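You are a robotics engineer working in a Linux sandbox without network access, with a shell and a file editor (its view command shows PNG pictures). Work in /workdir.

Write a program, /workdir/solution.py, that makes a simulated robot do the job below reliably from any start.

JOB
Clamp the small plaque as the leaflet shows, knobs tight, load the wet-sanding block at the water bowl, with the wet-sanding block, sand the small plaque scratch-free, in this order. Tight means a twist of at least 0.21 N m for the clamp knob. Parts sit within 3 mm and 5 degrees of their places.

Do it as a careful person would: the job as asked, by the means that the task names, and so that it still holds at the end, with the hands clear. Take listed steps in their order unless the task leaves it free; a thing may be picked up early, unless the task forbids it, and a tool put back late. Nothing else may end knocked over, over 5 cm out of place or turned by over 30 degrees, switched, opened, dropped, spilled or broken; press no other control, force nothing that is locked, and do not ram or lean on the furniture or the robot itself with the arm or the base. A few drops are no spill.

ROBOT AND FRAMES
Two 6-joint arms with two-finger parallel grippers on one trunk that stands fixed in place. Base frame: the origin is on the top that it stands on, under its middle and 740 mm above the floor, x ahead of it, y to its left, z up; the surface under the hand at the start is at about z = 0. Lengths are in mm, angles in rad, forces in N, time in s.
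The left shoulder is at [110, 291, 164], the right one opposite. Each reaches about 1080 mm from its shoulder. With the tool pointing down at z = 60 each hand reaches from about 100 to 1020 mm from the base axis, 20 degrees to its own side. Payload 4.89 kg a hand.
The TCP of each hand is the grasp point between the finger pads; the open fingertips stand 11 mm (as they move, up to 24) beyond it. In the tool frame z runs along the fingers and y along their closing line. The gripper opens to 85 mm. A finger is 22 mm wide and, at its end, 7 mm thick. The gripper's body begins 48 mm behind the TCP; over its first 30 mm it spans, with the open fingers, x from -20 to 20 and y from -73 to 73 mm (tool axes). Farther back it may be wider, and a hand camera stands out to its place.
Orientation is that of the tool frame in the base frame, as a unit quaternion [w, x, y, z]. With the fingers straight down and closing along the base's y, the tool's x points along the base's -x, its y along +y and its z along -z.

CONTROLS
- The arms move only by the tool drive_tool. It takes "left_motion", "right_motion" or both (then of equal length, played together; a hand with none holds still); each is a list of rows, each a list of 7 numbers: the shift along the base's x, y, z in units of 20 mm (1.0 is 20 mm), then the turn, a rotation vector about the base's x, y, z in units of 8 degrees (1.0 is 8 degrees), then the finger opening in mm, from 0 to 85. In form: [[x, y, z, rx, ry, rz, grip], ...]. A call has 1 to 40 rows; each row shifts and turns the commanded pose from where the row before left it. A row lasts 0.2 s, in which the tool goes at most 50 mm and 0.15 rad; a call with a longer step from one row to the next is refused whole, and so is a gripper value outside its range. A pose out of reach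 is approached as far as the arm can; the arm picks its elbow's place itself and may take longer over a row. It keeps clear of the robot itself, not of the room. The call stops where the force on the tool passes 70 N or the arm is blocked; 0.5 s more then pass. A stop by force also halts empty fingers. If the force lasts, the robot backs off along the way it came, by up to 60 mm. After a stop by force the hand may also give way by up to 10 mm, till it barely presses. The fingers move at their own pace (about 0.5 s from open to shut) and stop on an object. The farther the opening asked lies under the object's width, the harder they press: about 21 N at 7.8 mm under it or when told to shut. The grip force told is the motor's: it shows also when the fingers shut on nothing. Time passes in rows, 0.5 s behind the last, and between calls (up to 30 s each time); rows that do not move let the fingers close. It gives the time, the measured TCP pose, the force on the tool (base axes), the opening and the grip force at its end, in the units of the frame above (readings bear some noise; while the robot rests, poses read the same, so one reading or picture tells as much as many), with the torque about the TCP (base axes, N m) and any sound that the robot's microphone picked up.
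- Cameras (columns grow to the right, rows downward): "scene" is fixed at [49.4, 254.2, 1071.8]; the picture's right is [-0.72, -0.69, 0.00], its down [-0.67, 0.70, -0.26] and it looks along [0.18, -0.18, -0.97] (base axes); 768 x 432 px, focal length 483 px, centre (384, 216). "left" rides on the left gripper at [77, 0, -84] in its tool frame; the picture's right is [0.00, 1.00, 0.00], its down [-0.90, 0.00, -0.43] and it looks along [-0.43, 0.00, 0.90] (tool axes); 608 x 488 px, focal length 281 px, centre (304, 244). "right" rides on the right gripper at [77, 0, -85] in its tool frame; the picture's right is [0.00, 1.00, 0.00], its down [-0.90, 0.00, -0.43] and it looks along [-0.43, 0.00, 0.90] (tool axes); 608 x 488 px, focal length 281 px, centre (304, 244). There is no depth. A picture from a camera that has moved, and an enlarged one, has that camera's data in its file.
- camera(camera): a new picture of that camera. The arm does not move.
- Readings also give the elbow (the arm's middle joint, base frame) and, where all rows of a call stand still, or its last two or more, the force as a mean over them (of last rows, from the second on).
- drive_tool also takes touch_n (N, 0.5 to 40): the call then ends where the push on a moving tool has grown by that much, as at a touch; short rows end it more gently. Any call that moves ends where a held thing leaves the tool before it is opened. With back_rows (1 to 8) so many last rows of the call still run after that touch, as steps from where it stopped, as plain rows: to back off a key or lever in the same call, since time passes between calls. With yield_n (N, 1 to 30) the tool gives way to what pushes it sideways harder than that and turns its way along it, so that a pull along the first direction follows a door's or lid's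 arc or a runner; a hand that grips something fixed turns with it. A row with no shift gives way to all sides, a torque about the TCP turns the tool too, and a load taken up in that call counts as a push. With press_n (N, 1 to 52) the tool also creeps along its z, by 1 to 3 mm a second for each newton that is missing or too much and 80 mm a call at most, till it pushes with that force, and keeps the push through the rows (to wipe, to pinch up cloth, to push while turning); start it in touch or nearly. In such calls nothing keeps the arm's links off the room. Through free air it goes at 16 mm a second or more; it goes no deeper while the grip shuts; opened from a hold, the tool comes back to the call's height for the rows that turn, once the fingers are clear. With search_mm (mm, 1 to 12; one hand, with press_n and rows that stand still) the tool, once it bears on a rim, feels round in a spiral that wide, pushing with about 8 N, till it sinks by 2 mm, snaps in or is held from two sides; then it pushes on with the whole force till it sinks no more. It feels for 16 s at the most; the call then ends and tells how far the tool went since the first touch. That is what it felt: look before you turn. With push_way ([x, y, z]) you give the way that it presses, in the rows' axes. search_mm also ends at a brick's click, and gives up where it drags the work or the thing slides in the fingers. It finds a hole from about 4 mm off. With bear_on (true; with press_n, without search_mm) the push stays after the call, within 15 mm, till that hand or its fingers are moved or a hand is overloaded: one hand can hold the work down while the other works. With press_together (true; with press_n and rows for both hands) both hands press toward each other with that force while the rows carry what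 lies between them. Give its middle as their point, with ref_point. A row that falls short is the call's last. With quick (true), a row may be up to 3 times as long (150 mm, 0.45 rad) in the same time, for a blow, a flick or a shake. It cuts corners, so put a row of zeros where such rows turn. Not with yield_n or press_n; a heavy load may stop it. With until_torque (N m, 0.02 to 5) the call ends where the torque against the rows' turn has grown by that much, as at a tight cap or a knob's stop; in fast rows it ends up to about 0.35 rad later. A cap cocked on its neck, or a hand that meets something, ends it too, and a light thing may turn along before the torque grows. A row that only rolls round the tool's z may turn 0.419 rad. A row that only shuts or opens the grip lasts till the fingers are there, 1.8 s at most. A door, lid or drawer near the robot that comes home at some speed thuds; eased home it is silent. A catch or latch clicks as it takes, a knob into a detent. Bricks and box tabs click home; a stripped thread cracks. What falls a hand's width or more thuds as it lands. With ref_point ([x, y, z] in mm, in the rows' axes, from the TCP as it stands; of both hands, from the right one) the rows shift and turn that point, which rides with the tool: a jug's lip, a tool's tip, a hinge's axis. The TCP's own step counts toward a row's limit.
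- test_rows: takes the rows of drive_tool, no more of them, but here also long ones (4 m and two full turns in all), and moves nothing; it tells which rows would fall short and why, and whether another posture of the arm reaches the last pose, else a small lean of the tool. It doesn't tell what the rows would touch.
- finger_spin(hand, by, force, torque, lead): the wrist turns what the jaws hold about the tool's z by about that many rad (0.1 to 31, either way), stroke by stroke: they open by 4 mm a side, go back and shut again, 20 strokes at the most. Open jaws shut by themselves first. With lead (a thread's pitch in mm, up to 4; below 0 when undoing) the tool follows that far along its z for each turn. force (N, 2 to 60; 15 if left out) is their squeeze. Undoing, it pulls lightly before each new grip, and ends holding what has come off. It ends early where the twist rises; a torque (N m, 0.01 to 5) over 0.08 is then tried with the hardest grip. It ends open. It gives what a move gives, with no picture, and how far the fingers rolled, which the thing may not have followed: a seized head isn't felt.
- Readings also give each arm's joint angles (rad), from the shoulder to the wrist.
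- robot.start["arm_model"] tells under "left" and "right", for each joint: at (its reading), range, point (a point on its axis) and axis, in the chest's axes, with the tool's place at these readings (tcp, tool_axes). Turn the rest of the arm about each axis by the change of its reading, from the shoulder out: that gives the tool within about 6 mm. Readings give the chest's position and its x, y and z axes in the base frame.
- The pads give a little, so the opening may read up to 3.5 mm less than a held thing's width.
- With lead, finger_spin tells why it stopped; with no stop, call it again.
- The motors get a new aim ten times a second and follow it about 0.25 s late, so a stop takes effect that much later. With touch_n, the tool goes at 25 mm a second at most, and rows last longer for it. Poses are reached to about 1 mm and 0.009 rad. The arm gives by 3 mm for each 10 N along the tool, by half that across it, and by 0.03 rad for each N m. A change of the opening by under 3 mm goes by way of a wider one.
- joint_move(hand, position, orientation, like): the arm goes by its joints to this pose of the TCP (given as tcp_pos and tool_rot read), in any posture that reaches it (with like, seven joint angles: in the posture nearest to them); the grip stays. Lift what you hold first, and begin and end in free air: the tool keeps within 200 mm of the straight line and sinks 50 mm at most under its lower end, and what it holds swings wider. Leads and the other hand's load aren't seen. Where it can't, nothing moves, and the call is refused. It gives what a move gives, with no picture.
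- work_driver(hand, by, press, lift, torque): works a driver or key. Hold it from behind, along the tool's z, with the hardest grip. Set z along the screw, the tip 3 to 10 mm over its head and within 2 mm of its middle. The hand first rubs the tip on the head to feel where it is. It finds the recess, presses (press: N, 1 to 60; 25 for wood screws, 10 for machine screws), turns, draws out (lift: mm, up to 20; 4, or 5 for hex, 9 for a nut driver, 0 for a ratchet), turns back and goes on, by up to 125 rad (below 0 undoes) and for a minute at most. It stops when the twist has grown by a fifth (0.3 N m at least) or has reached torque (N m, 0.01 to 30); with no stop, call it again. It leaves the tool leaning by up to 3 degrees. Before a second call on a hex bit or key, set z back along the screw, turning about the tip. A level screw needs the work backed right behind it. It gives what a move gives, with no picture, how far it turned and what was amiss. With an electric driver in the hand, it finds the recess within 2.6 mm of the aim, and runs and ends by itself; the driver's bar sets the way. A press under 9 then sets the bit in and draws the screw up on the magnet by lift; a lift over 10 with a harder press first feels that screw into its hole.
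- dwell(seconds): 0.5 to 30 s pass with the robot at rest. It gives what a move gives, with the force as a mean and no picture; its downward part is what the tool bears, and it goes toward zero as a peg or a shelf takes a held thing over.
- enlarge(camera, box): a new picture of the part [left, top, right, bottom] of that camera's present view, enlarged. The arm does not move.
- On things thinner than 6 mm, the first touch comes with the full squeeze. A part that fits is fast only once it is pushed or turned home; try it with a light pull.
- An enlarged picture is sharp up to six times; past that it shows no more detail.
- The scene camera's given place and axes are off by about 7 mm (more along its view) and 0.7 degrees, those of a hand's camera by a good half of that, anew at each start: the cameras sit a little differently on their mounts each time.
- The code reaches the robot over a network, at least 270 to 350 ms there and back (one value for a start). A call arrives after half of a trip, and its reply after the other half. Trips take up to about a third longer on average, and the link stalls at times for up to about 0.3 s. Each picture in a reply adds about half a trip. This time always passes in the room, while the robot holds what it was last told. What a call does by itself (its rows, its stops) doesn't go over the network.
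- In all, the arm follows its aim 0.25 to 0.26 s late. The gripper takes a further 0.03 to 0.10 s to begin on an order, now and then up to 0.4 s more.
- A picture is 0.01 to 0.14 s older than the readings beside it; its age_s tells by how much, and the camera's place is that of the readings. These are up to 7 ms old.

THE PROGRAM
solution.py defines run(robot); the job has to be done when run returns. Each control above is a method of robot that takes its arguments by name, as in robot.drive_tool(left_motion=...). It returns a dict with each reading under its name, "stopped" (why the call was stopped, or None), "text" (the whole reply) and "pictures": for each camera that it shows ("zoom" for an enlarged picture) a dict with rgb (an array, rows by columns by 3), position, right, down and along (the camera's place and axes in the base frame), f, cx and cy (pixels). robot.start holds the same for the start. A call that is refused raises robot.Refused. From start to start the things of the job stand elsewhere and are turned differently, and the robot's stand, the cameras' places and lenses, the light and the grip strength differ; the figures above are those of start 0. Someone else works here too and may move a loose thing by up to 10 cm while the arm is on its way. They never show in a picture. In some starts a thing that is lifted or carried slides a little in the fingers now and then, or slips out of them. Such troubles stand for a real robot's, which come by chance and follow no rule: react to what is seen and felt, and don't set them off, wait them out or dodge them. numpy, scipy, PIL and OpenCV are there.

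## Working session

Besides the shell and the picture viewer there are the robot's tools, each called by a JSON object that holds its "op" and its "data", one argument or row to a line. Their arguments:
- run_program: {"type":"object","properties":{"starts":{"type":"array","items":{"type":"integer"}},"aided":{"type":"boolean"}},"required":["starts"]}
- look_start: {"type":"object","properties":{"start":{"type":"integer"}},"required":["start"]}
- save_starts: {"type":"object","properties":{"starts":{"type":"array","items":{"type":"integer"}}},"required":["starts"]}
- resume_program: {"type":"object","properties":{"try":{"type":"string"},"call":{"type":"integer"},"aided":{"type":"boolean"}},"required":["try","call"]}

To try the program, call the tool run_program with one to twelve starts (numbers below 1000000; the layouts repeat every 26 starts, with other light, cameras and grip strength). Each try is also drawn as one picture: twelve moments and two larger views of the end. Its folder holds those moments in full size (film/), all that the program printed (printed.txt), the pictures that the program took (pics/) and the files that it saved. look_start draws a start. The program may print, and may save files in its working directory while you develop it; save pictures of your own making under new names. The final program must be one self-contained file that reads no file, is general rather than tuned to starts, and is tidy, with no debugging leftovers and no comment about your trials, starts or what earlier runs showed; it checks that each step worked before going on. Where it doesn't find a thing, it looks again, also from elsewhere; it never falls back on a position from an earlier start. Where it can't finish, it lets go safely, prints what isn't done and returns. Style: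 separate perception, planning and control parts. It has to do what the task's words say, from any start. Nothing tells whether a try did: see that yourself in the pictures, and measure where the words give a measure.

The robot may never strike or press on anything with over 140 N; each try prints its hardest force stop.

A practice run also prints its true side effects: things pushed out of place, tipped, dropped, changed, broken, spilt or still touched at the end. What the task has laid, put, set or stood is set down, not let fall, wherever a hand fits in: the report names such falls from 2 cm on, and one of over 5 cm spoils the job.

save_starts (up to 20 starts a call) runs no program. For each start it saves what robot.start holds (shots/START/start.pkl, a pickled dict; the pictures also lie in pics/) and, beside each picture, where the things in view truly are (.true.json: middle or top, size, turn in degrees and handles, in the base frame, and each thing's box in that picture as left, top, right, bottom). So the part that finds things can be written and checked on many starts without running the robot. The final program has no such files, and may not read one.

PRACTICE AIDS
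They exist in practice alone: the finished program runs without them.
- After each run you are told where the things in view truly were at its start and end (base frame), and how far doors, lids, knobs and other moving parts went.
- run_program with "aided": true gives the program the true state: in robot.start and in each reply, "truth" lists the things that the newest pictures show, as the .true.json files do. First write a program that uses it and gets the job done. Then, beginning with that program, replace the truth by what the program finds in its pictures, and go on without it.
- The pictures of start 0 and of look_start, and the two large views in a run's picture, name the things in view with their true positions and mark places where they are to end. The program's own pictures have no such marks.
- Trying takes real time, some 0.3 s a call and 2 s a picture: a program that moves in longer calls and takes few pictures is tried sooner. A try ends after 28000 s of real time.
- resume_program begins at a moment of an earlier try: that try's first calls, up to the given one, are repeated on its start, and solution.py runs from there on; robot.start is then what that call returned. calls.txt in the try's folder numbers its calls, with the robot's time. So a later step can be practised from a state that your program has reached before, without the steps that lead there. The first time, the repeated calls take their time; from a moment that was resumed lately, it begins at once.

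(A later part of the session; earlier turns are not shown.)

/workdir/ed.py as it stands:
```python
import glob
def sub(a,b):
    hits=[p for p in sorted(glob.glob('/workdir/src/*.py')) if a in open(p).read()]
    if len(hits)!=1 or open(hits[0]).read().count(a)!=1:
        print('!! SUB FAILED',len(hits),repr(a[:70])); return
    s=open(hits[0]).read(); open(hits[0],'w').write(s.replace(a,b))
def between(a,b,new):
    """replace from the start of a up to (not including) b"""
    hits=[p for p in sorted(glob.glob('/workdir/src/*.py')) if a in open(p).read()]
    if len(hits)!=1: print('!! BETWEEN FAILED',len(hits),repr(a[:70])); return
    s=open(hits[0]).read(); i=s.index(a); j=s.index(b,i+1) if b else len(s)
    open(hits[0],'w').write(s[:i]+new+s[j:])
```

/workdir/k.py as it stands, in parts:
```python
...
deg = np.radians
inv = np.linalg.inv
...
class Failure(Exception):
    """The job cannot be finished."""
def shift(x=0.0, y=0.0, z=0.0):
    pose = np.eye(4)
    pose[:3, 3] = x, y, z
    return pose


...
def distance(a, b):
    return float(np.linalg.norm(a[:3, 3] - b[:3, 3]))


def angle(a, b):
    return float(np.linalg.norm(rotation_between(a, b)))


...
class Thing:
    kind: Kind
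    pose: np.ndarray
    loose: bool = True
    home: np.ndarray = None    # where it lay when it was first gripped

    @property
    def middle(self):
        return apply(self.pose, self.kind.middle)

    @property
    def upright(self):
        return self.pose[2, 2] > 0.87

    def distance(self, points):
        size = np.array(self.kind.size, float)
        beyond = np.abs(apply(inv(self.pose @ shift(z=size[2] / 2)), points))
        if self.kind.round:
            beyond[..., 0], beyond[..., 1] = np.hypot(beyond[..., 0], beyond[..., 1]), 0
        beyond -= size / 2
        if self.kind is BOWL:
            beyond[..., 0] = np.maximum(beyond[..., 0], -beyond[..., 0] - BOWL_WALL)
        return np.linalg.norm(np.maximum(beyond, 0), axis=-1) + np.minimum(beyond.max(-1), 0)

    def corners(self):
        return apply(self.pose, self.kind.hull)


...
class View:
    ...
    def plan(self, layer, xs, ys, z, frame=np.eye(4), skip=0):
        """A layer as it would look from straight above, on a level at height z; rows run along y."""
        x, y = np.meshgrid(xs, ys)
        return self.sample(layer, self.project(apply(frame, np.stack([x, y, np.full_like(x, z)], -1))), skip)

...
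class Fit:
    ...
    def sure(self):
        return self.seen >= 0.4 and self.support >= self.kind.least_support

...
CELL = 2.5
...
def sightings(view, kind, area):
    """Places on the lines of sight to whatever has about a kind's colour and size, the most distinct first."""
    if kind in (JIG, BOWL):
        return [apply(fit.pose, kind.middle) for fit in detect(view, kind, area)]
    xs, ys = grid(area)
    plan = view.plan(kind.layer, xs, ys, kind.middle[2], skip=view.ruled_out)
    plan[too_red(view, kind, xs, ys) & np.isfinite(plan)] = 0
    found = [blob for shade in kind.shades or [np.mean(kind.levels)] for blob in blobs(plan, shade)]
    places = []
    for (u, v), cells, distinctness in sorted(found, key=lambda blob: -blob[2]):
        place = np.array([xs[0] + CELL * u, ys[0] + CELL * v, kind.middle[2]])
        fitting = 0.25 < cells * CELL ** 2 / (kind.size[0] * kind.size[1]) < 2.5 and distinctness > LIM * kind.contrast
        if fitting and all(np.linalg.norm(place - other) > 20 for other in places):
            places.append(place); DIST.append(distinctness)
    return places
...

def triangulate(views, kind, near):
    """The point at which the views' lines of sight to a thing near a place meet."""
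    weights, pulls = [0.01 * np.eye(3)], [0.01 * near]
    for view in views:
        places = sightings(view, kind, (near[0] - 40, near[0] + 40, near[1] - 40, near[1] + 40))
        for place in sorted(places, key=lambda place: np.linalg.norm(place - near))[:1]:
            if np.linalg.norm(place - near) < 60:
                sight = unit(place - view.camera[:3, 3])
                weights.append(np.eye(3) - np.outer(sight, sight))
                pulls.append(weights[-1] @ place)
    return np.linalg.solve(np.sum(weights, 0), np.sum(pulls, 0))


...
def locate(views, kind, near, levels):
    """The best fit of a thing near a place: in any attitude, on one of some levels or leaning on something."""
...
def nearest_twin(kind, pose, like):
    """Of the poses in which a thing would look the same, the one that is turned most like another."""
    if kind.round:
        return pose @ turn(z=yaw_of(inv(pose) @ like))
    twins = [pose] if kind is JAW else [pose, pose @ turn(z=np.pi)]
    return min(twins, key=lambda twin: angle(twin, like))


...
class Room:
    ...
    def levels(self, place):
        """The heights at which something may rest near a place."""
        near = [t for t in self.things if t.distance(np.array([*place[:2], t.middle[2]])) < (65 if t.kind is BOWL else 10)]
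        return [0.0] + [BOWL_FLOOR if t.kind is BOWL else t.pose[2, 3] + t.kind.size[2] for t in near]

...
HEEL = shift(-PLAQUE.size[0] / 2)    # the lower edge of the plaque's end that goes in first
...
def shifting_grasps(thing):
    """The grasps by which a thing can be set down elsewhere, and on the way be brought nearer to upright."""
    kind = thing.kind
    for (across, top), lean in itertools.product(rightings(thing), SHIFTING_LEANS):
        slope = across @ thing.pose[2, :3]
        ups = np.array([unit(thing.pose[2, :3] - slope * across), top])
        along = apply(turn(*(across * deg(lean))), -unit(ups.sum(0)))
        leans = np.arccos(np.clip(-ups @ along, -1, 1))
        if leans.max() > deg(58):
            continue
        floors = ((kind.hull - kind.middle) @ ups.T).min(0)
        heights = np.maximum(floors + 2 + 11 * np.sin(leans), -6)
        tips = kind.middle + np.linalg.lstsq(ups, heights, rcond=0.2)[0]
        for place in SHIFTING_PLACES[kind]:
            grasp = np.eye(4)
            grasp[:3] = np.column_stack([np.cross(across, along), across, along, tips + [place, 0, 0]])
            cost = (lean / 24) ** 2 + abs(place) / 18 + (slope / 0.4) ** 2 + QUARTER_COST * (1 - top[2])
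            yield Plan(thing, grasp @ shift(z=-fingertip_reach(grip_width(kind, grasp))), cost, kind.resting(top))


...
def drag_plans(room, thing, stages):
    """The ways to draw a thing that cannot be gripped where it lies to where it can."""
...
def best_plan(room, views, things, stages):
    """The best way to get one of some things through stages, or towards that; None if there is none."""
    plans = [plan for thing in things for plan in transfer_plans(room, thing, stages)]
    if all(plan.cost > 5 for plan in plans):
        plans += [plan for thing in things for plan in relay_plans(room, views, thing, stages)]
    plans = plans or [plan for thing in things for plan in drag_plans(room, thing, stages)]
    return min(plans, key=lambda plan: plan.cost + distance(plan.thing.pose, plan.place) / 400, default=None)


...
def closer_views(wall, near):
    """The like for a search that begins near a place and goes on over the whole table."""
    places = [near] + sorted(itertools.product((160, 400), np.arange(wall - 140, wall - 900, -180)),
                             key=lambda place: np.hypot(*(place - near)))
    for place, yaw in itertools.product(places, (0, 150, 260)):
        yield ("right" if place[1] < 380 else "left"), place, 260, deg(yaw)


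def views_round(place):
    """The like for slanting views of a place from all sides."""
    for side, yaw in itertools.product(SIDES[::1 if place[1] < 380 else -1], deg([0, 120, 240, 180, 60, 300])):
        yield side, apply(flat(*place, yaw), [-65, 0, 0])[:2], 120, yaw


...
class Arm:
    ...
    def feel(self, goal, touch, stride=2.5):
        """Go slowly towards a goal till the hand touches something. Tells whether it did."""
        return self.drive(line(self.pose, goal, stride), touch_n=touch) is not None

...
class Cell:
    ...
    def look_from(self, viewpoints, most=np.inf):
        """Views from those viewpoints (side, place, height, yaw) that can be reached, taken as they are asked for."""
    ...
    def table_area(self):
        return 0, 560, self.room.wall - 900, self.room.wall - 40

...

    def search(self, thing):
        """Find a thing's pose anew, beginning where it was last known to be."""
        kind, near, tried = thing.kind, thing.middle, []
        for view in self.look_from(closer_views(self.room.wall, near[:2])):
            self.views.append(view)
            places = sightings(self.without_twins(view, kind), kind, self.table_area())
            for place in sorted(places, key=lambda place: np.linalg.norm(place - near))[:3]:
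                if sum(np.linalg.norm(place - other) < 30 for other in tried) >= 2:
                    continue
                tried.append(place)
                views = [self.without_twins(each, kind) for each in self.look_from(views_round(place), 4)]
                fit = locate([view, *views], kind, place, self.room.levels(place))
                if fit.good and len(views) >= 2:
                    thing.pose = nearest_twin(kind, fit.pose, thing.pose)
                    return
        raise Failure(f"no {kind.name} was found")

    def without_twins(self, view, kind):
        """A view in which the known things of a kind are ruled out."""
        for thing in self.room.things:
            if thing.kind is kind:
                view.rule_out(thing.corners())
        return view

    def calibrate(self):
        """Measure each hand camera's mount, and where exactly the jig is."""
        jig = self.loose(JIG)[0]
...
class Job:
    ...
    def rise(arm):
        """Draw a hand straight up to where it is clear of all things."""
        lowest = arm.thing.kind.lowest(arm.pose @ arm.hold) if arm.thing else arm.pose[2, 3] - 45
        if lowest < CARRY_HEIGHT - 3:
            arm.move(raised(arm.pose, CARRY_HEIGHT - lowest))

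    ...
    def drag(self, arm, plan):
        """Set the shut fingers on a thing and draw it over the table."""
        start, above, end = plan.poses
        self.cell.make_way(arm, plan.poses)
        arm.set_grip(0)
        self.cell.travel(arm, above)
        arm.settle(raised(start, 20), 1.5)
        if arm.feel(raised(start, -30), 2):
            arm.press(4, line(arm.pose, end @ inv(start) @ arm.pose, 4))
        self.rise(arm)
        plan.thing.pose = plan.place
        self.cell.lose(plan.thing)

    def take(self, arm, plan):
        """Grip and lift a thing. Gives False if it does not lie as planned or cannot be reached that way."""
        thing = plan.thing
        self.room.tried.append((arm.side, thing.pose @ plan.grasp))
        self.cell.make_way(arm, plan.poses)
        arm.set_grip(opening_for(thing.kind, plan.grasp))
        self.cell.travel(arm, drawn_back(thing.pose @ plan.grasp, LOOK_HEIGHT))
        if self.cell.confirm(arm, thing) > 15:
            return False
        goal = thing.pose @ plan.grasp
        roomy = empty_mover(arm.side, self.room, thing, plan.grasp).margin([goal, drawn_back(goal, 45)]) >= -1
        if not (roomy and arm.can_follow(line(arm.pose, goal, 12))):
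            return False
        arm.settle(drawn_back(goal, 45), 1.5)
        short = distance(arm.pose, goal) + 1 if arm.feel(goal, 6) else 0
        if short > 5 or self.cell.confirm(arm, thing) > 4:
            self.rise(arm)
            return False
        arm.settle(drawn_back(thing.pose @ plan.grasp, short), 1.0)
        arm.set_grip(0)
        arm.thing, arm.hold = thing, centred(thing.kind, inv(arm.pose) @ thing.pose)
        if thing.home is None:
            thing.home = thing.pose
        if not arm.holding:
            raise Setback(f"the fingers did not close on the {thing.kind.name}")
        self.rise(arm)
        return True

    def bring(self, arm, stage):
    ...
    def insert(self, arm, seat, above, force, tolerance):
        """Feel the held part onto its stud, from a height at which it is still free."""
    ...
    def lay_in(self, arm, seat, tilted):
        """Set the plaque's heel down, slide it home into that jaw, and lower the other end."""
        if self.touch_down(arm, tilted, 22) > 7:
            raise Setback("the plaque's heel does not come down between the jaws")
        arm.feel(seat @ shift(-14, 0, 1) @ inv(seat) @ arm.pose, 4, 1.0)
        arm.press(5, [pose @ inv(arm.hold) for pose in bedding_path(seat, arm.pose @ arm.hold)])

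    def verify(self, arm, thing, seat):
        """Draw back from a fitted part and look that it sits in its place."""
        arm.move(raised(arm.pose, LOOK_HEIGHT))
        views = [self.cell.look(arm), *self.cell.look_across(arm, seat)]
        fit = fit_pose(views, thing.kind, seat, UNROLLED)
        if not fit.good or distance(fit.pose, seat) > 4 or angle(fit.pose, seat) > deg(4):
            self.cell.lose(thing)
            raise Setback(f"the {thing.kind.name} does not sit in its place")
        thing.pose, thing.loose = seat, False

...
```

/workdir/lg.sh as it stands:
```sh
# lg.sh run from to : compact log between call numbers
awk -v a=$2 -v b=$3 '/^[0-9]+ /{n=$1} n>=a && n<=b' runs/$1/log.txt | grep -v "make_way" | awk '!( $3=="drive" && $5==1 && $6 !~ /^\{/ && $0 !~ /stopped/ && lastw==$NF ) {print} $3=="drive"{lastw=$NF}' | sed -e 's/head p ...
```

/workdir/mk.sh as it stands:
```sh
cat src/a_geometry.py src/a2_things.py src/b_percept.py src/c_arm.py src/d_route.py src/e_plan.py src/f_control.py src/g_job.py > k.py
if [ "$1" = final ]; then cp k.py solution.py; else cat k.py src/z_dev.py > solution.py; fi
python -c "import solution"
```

View /workdir/v/s.png

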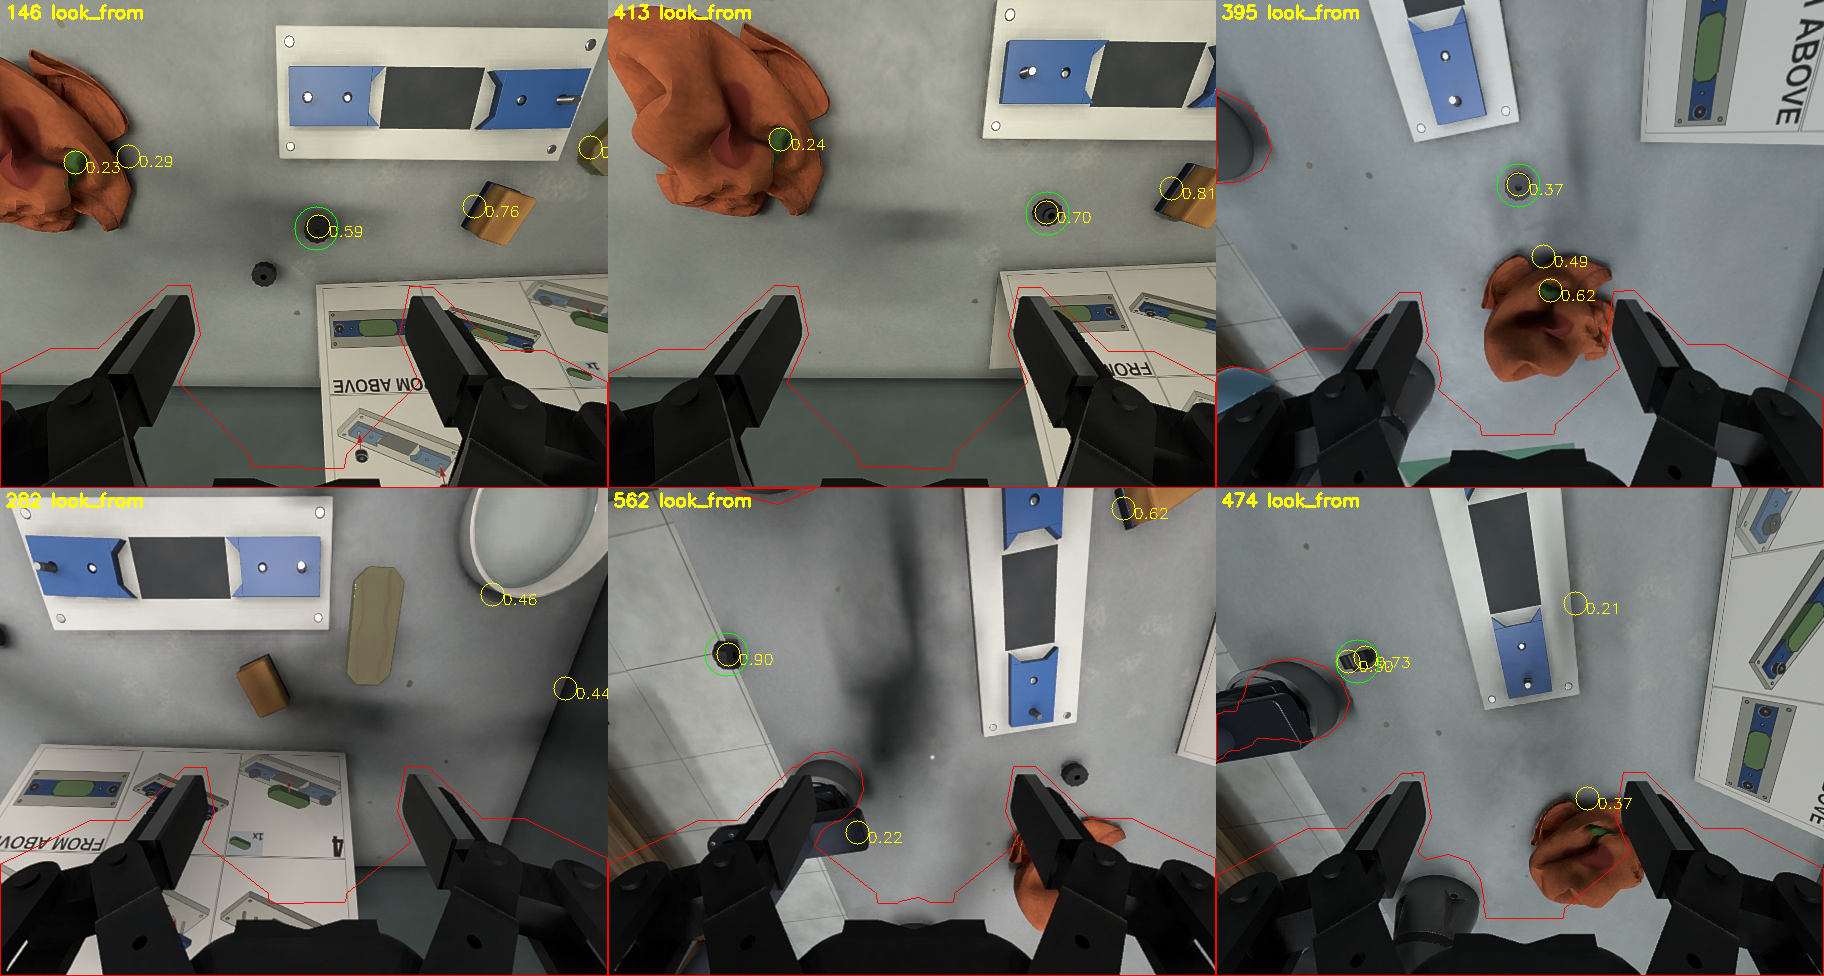

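```bash
cd /workdir && cat > /tmp/p3.py <<'EOF'
import sys; sys.path.insert(0,'/workdir')
from ed import *
between('''        fitting = 0.25 < cells''','def triangulate(','''        fitting = 0.25 < cells * CELL ** 2 / (kind.size[0] * kind.size[1]) < 2.5 and distinctness > 2 * kind.contrast
        if fitting and all(np.linalg.norm(place - other) > 20 for other in places):
            places.append(place)
    return places


''')
between('    def search(self, thing):','    def without_twins(','''    def search(self, thing):
        """Find a thing's pose anew. The longer that takes, the less has to be sure."""
        kind, glimpses, fits, tried = thing.kind, [], [], []
        for count, view in enumerate(self.look_from(closer_views(self.room.wall, thing.middle[:2]))):
            self.views.append(view)
            places = sightings(self.without_twins(view, kind), kind, self.table_area())[:6]
            glimpses += [(locate([view], kind, place, self.room.levels(place)), place, view) for place in places]
            for glimpse, place, first in sorted(glimpses, key=lambda each: -each[0].merit):
                if glimpse.merit > 0.8 - 0.05 * count and all(np.linalg.norm(place - other) > 15 for other in tried):
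                    tried.append(place)
                    fits += self.inspect(kind, place, first)
                    if fits and fits[-1].sure:
                        break
            if any(fit.sure for fit in fits) or fits and count >= 8:
                thing.pose = nearest_twin(kind, max(fits, key=lambda fit: (fit.sure, fit.merit)).pose, thing.pose)
                return
        raise Failure(f"no {kind.name} was found")

    def inspect(self, kind, place, first):
        """Look at a place from all sides. Gives a list of the good fit of a thing there that is not known yet."""
        views = [self.without_twins(view, kind) for view in self.look_from(views_round(place), 4)]
        fit = locate([first, *views], kind, place, self.room.levels(place))
        known = any(t.kind is kind and distance(t.pose, fit.pose) < 10 for t in self.room.things)
        return [fit] if fit.good and len(views) >= 2 and not known else []

''')
sub("heights = np.maximum(floors + 2 + 11 * np.sin(leans), -6)","heights = np.maximum(floors + 2 + 11 * np.sin(leans) + 8 * abs(slope), -6)")
sub('''    home: np.ndarray = None    # where it lay when it was first gripped
''','''    home: np.ndarray = None    # where it lay when it was first gripped
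    fumbles: int = 0           # attempts to take it since it was last moved
''')
sub('''    plans = plans or [plan for thing in things for plan in drag_plans(room, thing, stages)]
''','''    if all(plan.thing.fumbles >= 5 for plan in plans):
        plans = [plan for thing in things for plan in drag_plans(room, thing, stages)] or plans
''')
sub('''        plan.thing.pose = plan.place
''','''        plan.thing.pose, plan.thing.fumbles = plan.place, 0
''')
sub('''        self.room.tried.append((arm.side, thing.pose @ plan.grasp))
''','''        thing.fumbles += 1
        self.room.tried.append((arm.side, thing.pose @ plan.grasp))
''')
sub('''did not close on the {thing.kind.name}")
        self.rise(arm)
''','''did not close on the {thing.kind.name}")
        self.rise(arm)
        thing.fumbles = 0
''')
sub('''        arm.feel(seat @ shift(-14, 0, 1) @ inv(seat) @ arm.pose, 4, 1.0)
''','''        level = (inv(seat) @ arm.pose)[2, 3] + 1
        for _ in range(4):
            x, y, z = (inv(seat) @ arm.pose)[:3, 3]
            arm.feel(seat @ shift(-12, 0, level - z) @ inv(seat) @ arm.pose, 4, 1.0)
            if (inv(seat @ HEEL) @ arm.pose @ arm.hold @ HEEL)[0, 3] < 2.5:
                break
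''')
sub('''        if not fit.good or distance(fit.pose, seat) > 4 or angle(fit.pose, seat) > deg(4):
''','''        x, y, z = (inv(seat) @ fit.pose)[:3, 3]
        if not fit.good or max(np.hypot(x, y), z) > 4 or angle(fit.pose, seat) > deg(4):
''')
EOF
python /tmp/p3.py; sh mk.sh; grep -h -A4 ">> lay_in" runs/02[2346]_*/log.txt | grep "touch_n': 4" | sed 's/.*touch_n/ /; s/; the.*//; s/stopped in row/STOP/; s/(right hand).*//; s/head.*|//' | cut -c1-120 | head -50
```

```text
 ': 4} (294.3,105.9,49.7|90.0|0.1,-7.4) f [0.2, 0.5, -0.6] w 51.9 STOP 3 
 ': 4} (294.6,137.1,51.8|-90.0|0.2,-3.4) f [-0.2, 1.2, 0.4] w 52.3 STOP 10 
 ': 4} (245.0,101.7,50.0|-90.4|-0.2,8.3) f [0.2, 1.5, -1.1] w 52.0 STOP 9 
 ': 4} (293.2,106.0,48.2|90.1|0.4,-7.4) f [-0.8, -0.3, -1.5] w 51.8 STOP 3 
 ': 4} (295.3,101.6,47.9|89.8|0.6,-7.9) f [1.1, 0.6, -1.7] w 52.6 STOP 9 
 ': 4} (295.7,423.8,55.4|-89.9|0.2,-3.8) f [0.2, 1.1, -0.8] w 52.1 STOP 8 (left hand): the force on the tool changed by 
 ': 4} (295.3,101.4,50.7|90.1|-0.2,-7.5) f [0.1, 1.8, -0.7] w 52.0 STOP 9 
 ': 4} (295.1,82.1,56.9|90.4|-0.1,-15.5) f [-0.4, -1.0, -0.5] w 52.0 STOP 10 
 ': 4} (295.8,102.0,48.5|89.9|0.1,-7.1) f [-0.4, 0.8, -1.3] w 51.9 STOP 9 
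 ': 4} (295.2,95.8,56.7|89.9|0.1,-20.1) f [1.2, 0.6, -2.0] w 51.9 STOP 10 
 ': 4} (295.1,200.3,55.6|-90.5|-0.1,8.8) f [0.8, 0.1, -0.9] w 52.2 STOP 9 
 ': 4} (295.8,103.1,48.1|89.7|0.1,-6.9) f [0.3, 0.8, -2.2] w 52.1 STOP 7 
 ': 4} (296.5,102.6,50.0|89.9|0.1,-19.6) f [0.5, -0.6, -0.4] w 51.8  STOP 2 
 ': 4} (294.7,101.0,49.6|-90.3|0.4,8.7) f [-0.5, 1.0, -1.1] w 51.9  STOP 9 
 ': 4} (295.0,100.6,50.4|90.2|-0.1,-8.2) f [-1.1, 0.8, -1.4] w 52.2 STOP 11 
```

{"op": "run_program", "data": {
  "starts": [200010,100009,500003,100015,100020,100037,200005,200043,400021,300025],
  "aided": true
}}

```text
start 200010: the program ran to its end; ended at 1032 s after 416 calls; force stops 0; side effects: none; picture: runs/027_start200010/film.png
truly, at the start (base frame, mm): small plaque middle [110.0, 234.0, 9.0], turned 58.0 degrees; jig jaw middle [135.0, 53.0, 6.0], turned 136.0 degrees; jig jaw middle [119.0, -69.0, 6.0], turned -38.0 degrees; clamp knob middle [256.0, -86.0, 10.0], turned 14.0 degrees; clamp knob middle [386.0, -133.0, 10.0], turned -38.0 degrees; wet-sanding block middle [384.0, 292.0, 21.0], turned -8.0 degrees; water bowl middle [359.0, 430.0, 22.0], turned -142.0 degrees; sanding leaflet middle [594.0, 83.0, 133.0], turned -93.0 degrees
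truly, at the end (base frame, mm): small plaque middle [295.0, 104.0, 25.0], turned 90.0 degrees; jig jaw middle [295.0, 201.0, 22.0], turned 91.0 degrees; jig jaw middle [295.0, 8.0, 22.0], turned -89.0 degrees; clamp knob middle [295.0, 229.0, 38.0], turned 1.0 degrees; clamp knob middle [295.0, -19.0, 38.0], turned -101.0 degrees; wet-sanding block middle [385.0, 293.0, 21.0], turned -8.0 degrees; water bowl middle [359.0, 430.0, 22.0], turned -142.0 degrees; sanding leaflet middle [594.0, 83.0, 133.0], turned -93.0 degrees; orange t-shirt middle [353.0, -317.0, 31.0]
[88] Setback (fit the first jaw): the jig jaw slipped out of the fingers.
[123] Setback (fit the first jaw): the jig jaw slipped out of the fingers.
[159] Setback (fit the first jaw): the jig jaw slipped out of the fingers.
[233] Setback (fit the second jaw): the jig jaw slipped out of the fingers.

start 100009: the program ran to its end; ended at 1342 s after 507 calls; force stops 0; side effects: none; picture: runs/027_start100009/film.png
truly, at the start (base frame, mm): small plaque middle [311.0, 537.0, 9.0], turned -32.0 degrees; jig jaw middle [145.0, 88.0, 6.0], turned -8.0 degrees; jig jaw middle [421.0, 240.0, 6.0], turned 103.0 degrees; clamp knob middle [393.0, 121.0, 10.0], turned 146.0 degrees; clamp knob middle [507.0, 126.0, 10.0], turned 17.0 degrees; wet-sanding block middle [415.0, 407.0, 21.0], turned 163.0 degrees; water bowl middle [111.0, 667.0, 22.0], turned 121.0 degrees; orange t-shirt middle [353.0, -117.0, 31.0]; sanding leaflet middle [611.0, 411.0, 133.0], turned -87.0 degrees
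truly, at the end (base frame, mm): small plaque middle [295.0, 305.0, 25.0], turned -90.0 degrees; jig jaw middle [296.0, 209.0, 22.0], turned -90.0 degrees; jig jaw middle [295.0, 401.0, 22.0], turned 90.0 degrees; clamp knob middle [295.0, 429.0, 38.0], turned -89.0 degrees; clamp knob middle [295.0, 181.0, 38.0], turned -6.0 degrees; wet-sanding block middle [414.0, 406.0, 21.0], turned 163.0 degrees; water bowl middle [111.0, 667.0, 22.0], turned 121.0 degrees; sanding leaflet middle [611.0, 411.0, 133.0], turned -87.0 degrees; orange t-shirt middle [353.0, -117.0, 31.0]
[147] Setback (tighten the first knob): the clamp knob slipped out of the fingers.
[181] Setback (tighten the first knob): the clamp knob slipped out of the fingers.
[386] Setback (tighten the second knob): the clamp knob slipped out of the fingers.

start 500003: the program ran to its end; ended at 4857 s after 1966 calls; force stops 0; side effects: tee was pushed out of place; picture: runs/027_start500003/film.png
truly, at the start (base frame, mm): small plaque middle [194.0, 293.0, 9.0], turned 17.0 degrees; jig jaw middle [102.0, -41.0, 6.0], turned -80.0 degrees; jig jaw middle [227.0, -114.0, 6.0], turned -59.0 degrees; clamp knob middle [412.0, 101.0, 10.0], turned 2.0 degrees; clamp knob middle [453.0, -179.0, 10.0], turned 163.0 degrees; wet-sanding block middle [409.0, 210.0, 21.0], turned -100.0 degrees; water bowl middle [297.0, 447.0, 22.0], turned -17.0 degrees; sanding leaflet middle [594.0, 109.0, 133.0], turned -93.0 degrees; orange t-shirt middle [353.0, -317.0, 31.0]
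truly, at the end (base frame, mm): small plaque middle [295.0, 104.0, 25.0], turned 90.0 degrees; jig jaw middle [295.0, 201.0, 22.0], turned 91.0 degrees; jig jaw middle [295.0, 8.0, 22.0], turned -91.0 degrees; clamp knob middle [295.0, 229.0, 38.0], turned -22.0 degrees; clamp knob middle [295.0, -19.0, 38.0], turned 104.0 degrees; wet-sanding block middle [409.0, 209.0, 21.0], turned -100.0 degrees; water bowl middle [297.0, 447.0, 22.0], turned -17.0 degrees; sanding leaflet middle [594.0, 109.0, 133.0], turned -93.0 degrees; orange t-shirt middle [317.0, -288.0, 20.0]
[91] Setback (fit the first jaw): the jig jaw slipped out of the fingers.
[211] Setback (tighten the second knob): the clamp knob slipped out of the fingers.
[1713] Setback (tighten the second knob): the knob did not run down its thread till tight.
[1818] Setback (lay the plaque between the jaws): the plaque slipped out of the fingers.
[1893] Setback (wet the block and sand the plaque): the sanding block slipped out of the fingers.

start 100015: the program ran to its end; ended at 1329 s after 548 calls; force stops 0; side effects: none; picture: runs/027_start100015/film.png
truly, at the start (base frame, mm): small plaque middle [127.0, 230.0, 9.0], turned 13.0 degrees; jig jaw middle [178.0, -68.0, 6.0], turned -110.0 degrees; jig jaw middle [141.0, 51.0, 6.0], turned -61.0 degrees; clamp knob middle [420.0, 3.0, 10.0], turned 13.0 degrees; clamp knob middle [348.0, -129.0, 10.0], turned 86.0 degrees; wet-sanding block middle [417.0, 118.0, 21.0], turned 25.0 degrees; water bowl middle [365.0, 445.0, 22.0], turned -107.0 degrees; sanding leaflet middle [599.0, 163.0, 133.0], turned -84.0 degrees
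truly, at the end (base frame, mm): small plaque middle [296.0, 105.0, 25.0], turned 90.0 degrees; jig jaw middle [295.0, 9.0, 22.0], turned -91.0 degrees; jig jaw middle [295.0, 201.0, 22.0], turned 91.0 degrees; clamp knob middle [295.0, 229.0, 38.0], turned 110.0 degrees; clamp knob middle [295.0, -19.0, 38.0], turned 75.0 degrees; wet-sanding block middle [416.0, 118.0, 21.0], turned 25.0 degrees; sanding leaflet middle [599.0, 163.0, 133.0], turned -84.0 degrees; orange t-shirt middle [353.0, -317.0, 31.0]
[109] Setback (fit the second jaw): the jig jaw is no longer where it was.
[172] Setback (tighten the first knob): the clamp knob slipped out of the fingers.
[210] Setback (tighten the first knob): the clamp knob slipped out of the fingers.
[347] Setback (tighten the first knob): the clamp knob slipped out of the fingers.
[470] Setback (wet the block and sand the plaque): the block does not meet the plaque's top.

start 100020: the program ran to its end; ended at 1676 s after 712 calls; force stops 0; side effects: none; picture: runs/027_start100020/film.png
truly, at the start (base frame, mm): small plaque middle [317.0, 605.0, 9.0], turned 167.0 degrees; jig jaw middle [125.0, 218.0, 6.0], turned -138.0 degrees; jig jaw middle [333.0, 142.0, 6.0], turned 6.0 degrees; clamp knob middle [383.0, 319.0, 10.0], turned 172.0 degrees; clamp knob middle [464.0, 357.0, 10.0], turned -64.0 degrees; wet-sanding block middle [473.0, 680.0, 21.0], turned -134.0 degrees; water bowl middle [86.0, 736.0, 22.0], turned 35.0 degrees; orange t-shirt middle [353.0, -17.0, 31.0]; sanding leaflet middle [622.0, 405.0, 133.0], turned -92.0 degrees
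truly, at the end (base frame, mm): small plaque middle [296.0, 405.0, 25.0], turned -90.0 degrees; jig jaw middle [295.0, 308.0, 22.0], turned -90.0 degrees; jig jaw middle [295.0, 501.0, 22.0], turned 92.0 degrees; clamp knob middle [295.0, 529.0, 38.0], turned 54.0 degrees; clamp knob middle [295.0, 281.0, 38.0], turned -164.0 degrees; wet-sanding block middle [473.0, 680.0, 21.0], turned -134.0 degrees; water bowl middle [86.0, 736.0, 22.0], turned 35.0 degrees; sanding leaflet middle [622.0, 405.0, 133.0], turned -92.0 degrees; orange t-shirt middle [353.0, -17.0, 31.0]
[149] Setback (tighten the first knob): the clamp knob slipped out of the fingers.
[403] Setback (tighten the first knob): the clamp knob is no longer where it was.
[439] Setback (tighten the first knob): the clamp knob slipped out of the fingers.
[572] Setback (tighten the second knob): the clamp knob slipped out of the fingers.

start 100037: the program ran to its end; ended at 1637 s after 677 calls; force stops 0; side effects: none; picture: runs/027_start100037/film.png
truly, at the start (base frame, mm): small plaque middle [36.0, 285.0, 9.0], turned -178.0 degrees; jig jaw middle [71.0, -121.0, 6.0], turned -152.0 degrees; jig jaw middle [60.0, 116.0, 6.0], turned -150.0 degrees; clamp knob middle [340.0, -111.0, 10.0], turned 65.0 degrees; clamp knob middle [289.0, -173.0, 10.0], turned -41.0 degrees; wet-sanding block middle [302.0, 199.0, 21.0], turned 20.0 degrees; water bowl middle [312.0, 461.0, 22.0], turned 54.0 degrees; sanding leaflet middle [507.0, 33.0, 133.0], turned -89.0 degrees
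truly, at the end (base frame, mm): small plaque middle [195.0, 105.0, 25.0], turned 90.0 degrees; jig jaw middle [195.0, 9.0, 22.0], turned -90.0 degrees; jig jaw middle [194.0, 201.0, 22.0], turned 90.0 degrees; clamp knob middle [195.0, 229.0, 38.0], turned 80.0 degrees; clamp knob middle [195.0, -19.0, 38.0], turned -67.0 degrees; wet-sanding block middle [304.0, 199.0, 21.0], turned 19.0 degrees; water bowl middle [312.0, 461.0, 22.0], turned 54.0 degrees; sanding leaflet middle [507.0, 33.0, 133.0], turned -89.0 degrees; orange t-shirt middle [253.0, -317.0, 31.0]
[146] Setback (tighten the first knob): the clamp knob slipped out of the fingers.
[186] Setback (tighten the first knob): the clamp knob slipped out of the fingers.
[381] Setback (tighten the first knob): the clamp knob slipped out of the fingers.

start 200005: the program ran to its end; ended at 969 s after 361 calls; force stops 0; side effects: none; picture: runs/027_start200005/film.png
truly, at the start (base frame, mm): small plaque middle [311.0, 537.0, 9.0], turned -32.0 degrees; jig jaw middle [145.0, 88.0, 6.0], turned -8.0 degrees; jig jaw middle [421.0, 240.0, 6.0], turned 103.0 degrees; clamp knob middle [393.0, 121.0, 10.0], turned 146.0 degrees; clamp knob middle [507.0, 126.0, 10.0], turned 17.0 degrees; wet-sanding block middle [415.0, 407.0, 21.0], turned 163.0 degrees; water bowl middle [111.0, 667.0, 22.0], turned 121.0 degrees; orange t-shirt middle [353.0, -117.0, 31.0]; sanding leaflet middle [611.0, 411.0, 133.0], turned -87.0 degrees
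truly, at the end (base frame, mm): small plaque middle [296.0, 304.0, 25.0], turned -90.0 degrees; jig jaw middle [295.0, 208.0, 22.0], turned -90.0 degrees; jig jaw middle [295.0, 401.0, 22.0], turned 90.0 degrees; clamp knob middle [295.0, 429.0, 38.0], turned 128.0 degrees; clamp knob middle [295.0, 181.0, 38.0], turned -20.0 degrees; wet-sanding block middle [416.0, 406.0, 21.0], turned 164.0 degrees; water bowl middle [111.0, 667.0, 22.0], turned 121.0 degrees; sanding leaflet middle [611.0, 411.0, 133.0], turned -87.0 degrees; orange t-shirt middle [353.0, -117.0, 31.0]
[115] Setback (fit the second jaw): the jig jaw slipped out of the fingers.
[190] Setback (fit the second jaw): the jig jaw slipped out of the fingers.

start 200043: the program ran to its end; ended at 898 s after 307 calls; force stops 0; side effects: none; picture: runs/027_start200043/film.png
truly, at the start (base frame, mm): small plaque middle [318.0, 568.0, 9.0], turned -175.0 degrees; jig jaw middle [132.0, 2.0, 6.0], turned 14.0 degrees; jig jaw middle [154.0, 267.0, 6.0], turned -68.0 degrees; clamp knob middle [437.0, 128.0, 10.0], turned -126.0 degrees; clamp knob middle [346.0, 76.0, 10.0], turned 50.0 degrees; wet-sanding block middle [393.0, 464.0, 21.0], turned -66.0 degrees; water bowl middle [128.0, 614.0, 22.0], turned 7.0 degrees; orange t-shirt middle [353.0, -117.0, 31.0]; sanding leaflet middle [586.0, 274.0, 133.0], turned -91.0 degrees
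truly, at the end (base frame, mm): small plaque middle [295.0, 305.0, 25.0], turned 90.0 degrees; jig jaw middle [295.0, 208.0, 22.0], turned -91.0 degrees; jig jaw middle [295.0, 402.0, 22.0], turned 92.0 degrees; clamp knob middle [295.0, 181.0, 38.0], turned -141.0 degrees; clamp knob middle [295.0, 429.0, 38.0], turned 46.0 degrees; wet-sanding block middle [393.0, 465.0, 21.0], turned -66.0 degrees; water bowl middle [128.0, 614.0, 22.0], turned 7.0 degrees; sanding leaflet middle [586.0, 274.0, 133.0], turned -91.0 degrees; orange t-shirt middle [353.0, -117.0, 31.0]
[94] Setback (fit the first jaw): the jig jaw slipped out of the fingers.

start 400021: the program ran to its end; ended at 1020 s after 382 calls; force stops 0; side effects: none; picture: runs/027_start400021/film.png
truly, at the start (base frame, mm): small plaque middle [280.0, 655.0, 9.0], turned -20.0 degrees; jig jaw middle [289.0, 148.0, 6.0], turned -13.0 degrees; jig jaw middle [150.0, 299.0, 6.0], turned -21.0 degrees; clamp knob middle [439.0, 207.0, 10.0], turned 121.0 degrees; clamp knob middle [524.0, 194.0, 10.0], turned 148.0 degrees; wet-sanding block middle [396.0, 652.0, 21.0], turned 65.0 degrees; water bowl middle [102.0, 666.0, 22.0], turned 170.0 degrees; orange t-shirt middle [353.0, -17.0, 31.0]; sanding leaflet middle [579.0, 472.0, 133.0], turned -99.0 degrees
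truly, at the end (base frame, mm): small plaque middle [294.0, 406.0, 25.0], turned 90.0 degrees; jig jaw middle [296.0, 501.0, 22.0], turned 89.0 degrees; jig jaw middle [295.0, 308.0, 22.0], turned -89.0 degrees; clamp knob middle [295.0, 529.0, 38.0], turned 99.0 degrees; clamp knob middle [295.0, 281.0, 38.0], turned 136.0 degrees; water bowl middle [102.0, 666.0, 22.0], turned 170.0 degrees; sanding leaflet middle [579.0, 472.0, 133.0], turned -99.0 degrees; orange t-shirt middle [353.0, -17.0, 31.0]
[235] Setback (wet the block and sand the plaque): the sanding block slipped out of the fingers.
[277] Setback (wet the block and sand the plaque): the sanding block slipped out of the fingers.
[313] Setback (wet the block and sand the plaque): the sanding block slipped out of the fingers.

start 300025: the program ran to its end; ended at 894 s after 304 calls; force stops 0; side effects: none; picture: runs/027_start300025/film.png
truly, at the start (base frame, mm): small plaque middle [280.0, 655.0, 9.0], turned -20.0 degrees; jig jaw middle [289.0, 148.0, 6.0], turned -13.0 degrees; jig jaw middle [150.0, 299.0, 6.0], turned -21.0 degrees; clamp knob middle [439.0, 207.0, 10.0], turned 121.0 degrees; clamp knob middle [524.0, 194.0, 10.0], turned 148.0 degrees; wet-sanding block middle [396.0, 652.0, 21.0], turned 65.0 degrees; water bowl middle [102.0, 666.0, 22.0], turned 170.0 degrees; orange t-shirt middle [353.0, -17.0, 31.0]
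truly, at the end (base frame, mm): small plaque middle [295.0, 405.0, 25.0], turned 89.0 degrees; jig jaw middle [296.0, 501.0, 22.0], turned 89.0 degrees; jig jaw middle [295.0, 308.0, 22.0], turned -91.0 degrees; clamp knob middle [295.0, 529.0, 38.0], turned 84.0 degrees; clamp knob middle [295.0, 281.0, 38.0], turned 134.0 degrees; wet-sanding block middle [395.0, 653.0, 21.0], turned 66.0 degrees; water bowl middle [102.0, 666.0, 22.0], turned 170.0 degrees; sanding leaflet middle [579.0, 472.0, 133.0], turned -99.0 degrees; orange t-shirt middle [353.0, -17.0, 31.0]
[147] Setback (tighten the first knob): the clamp knob is no longer where it was.
```

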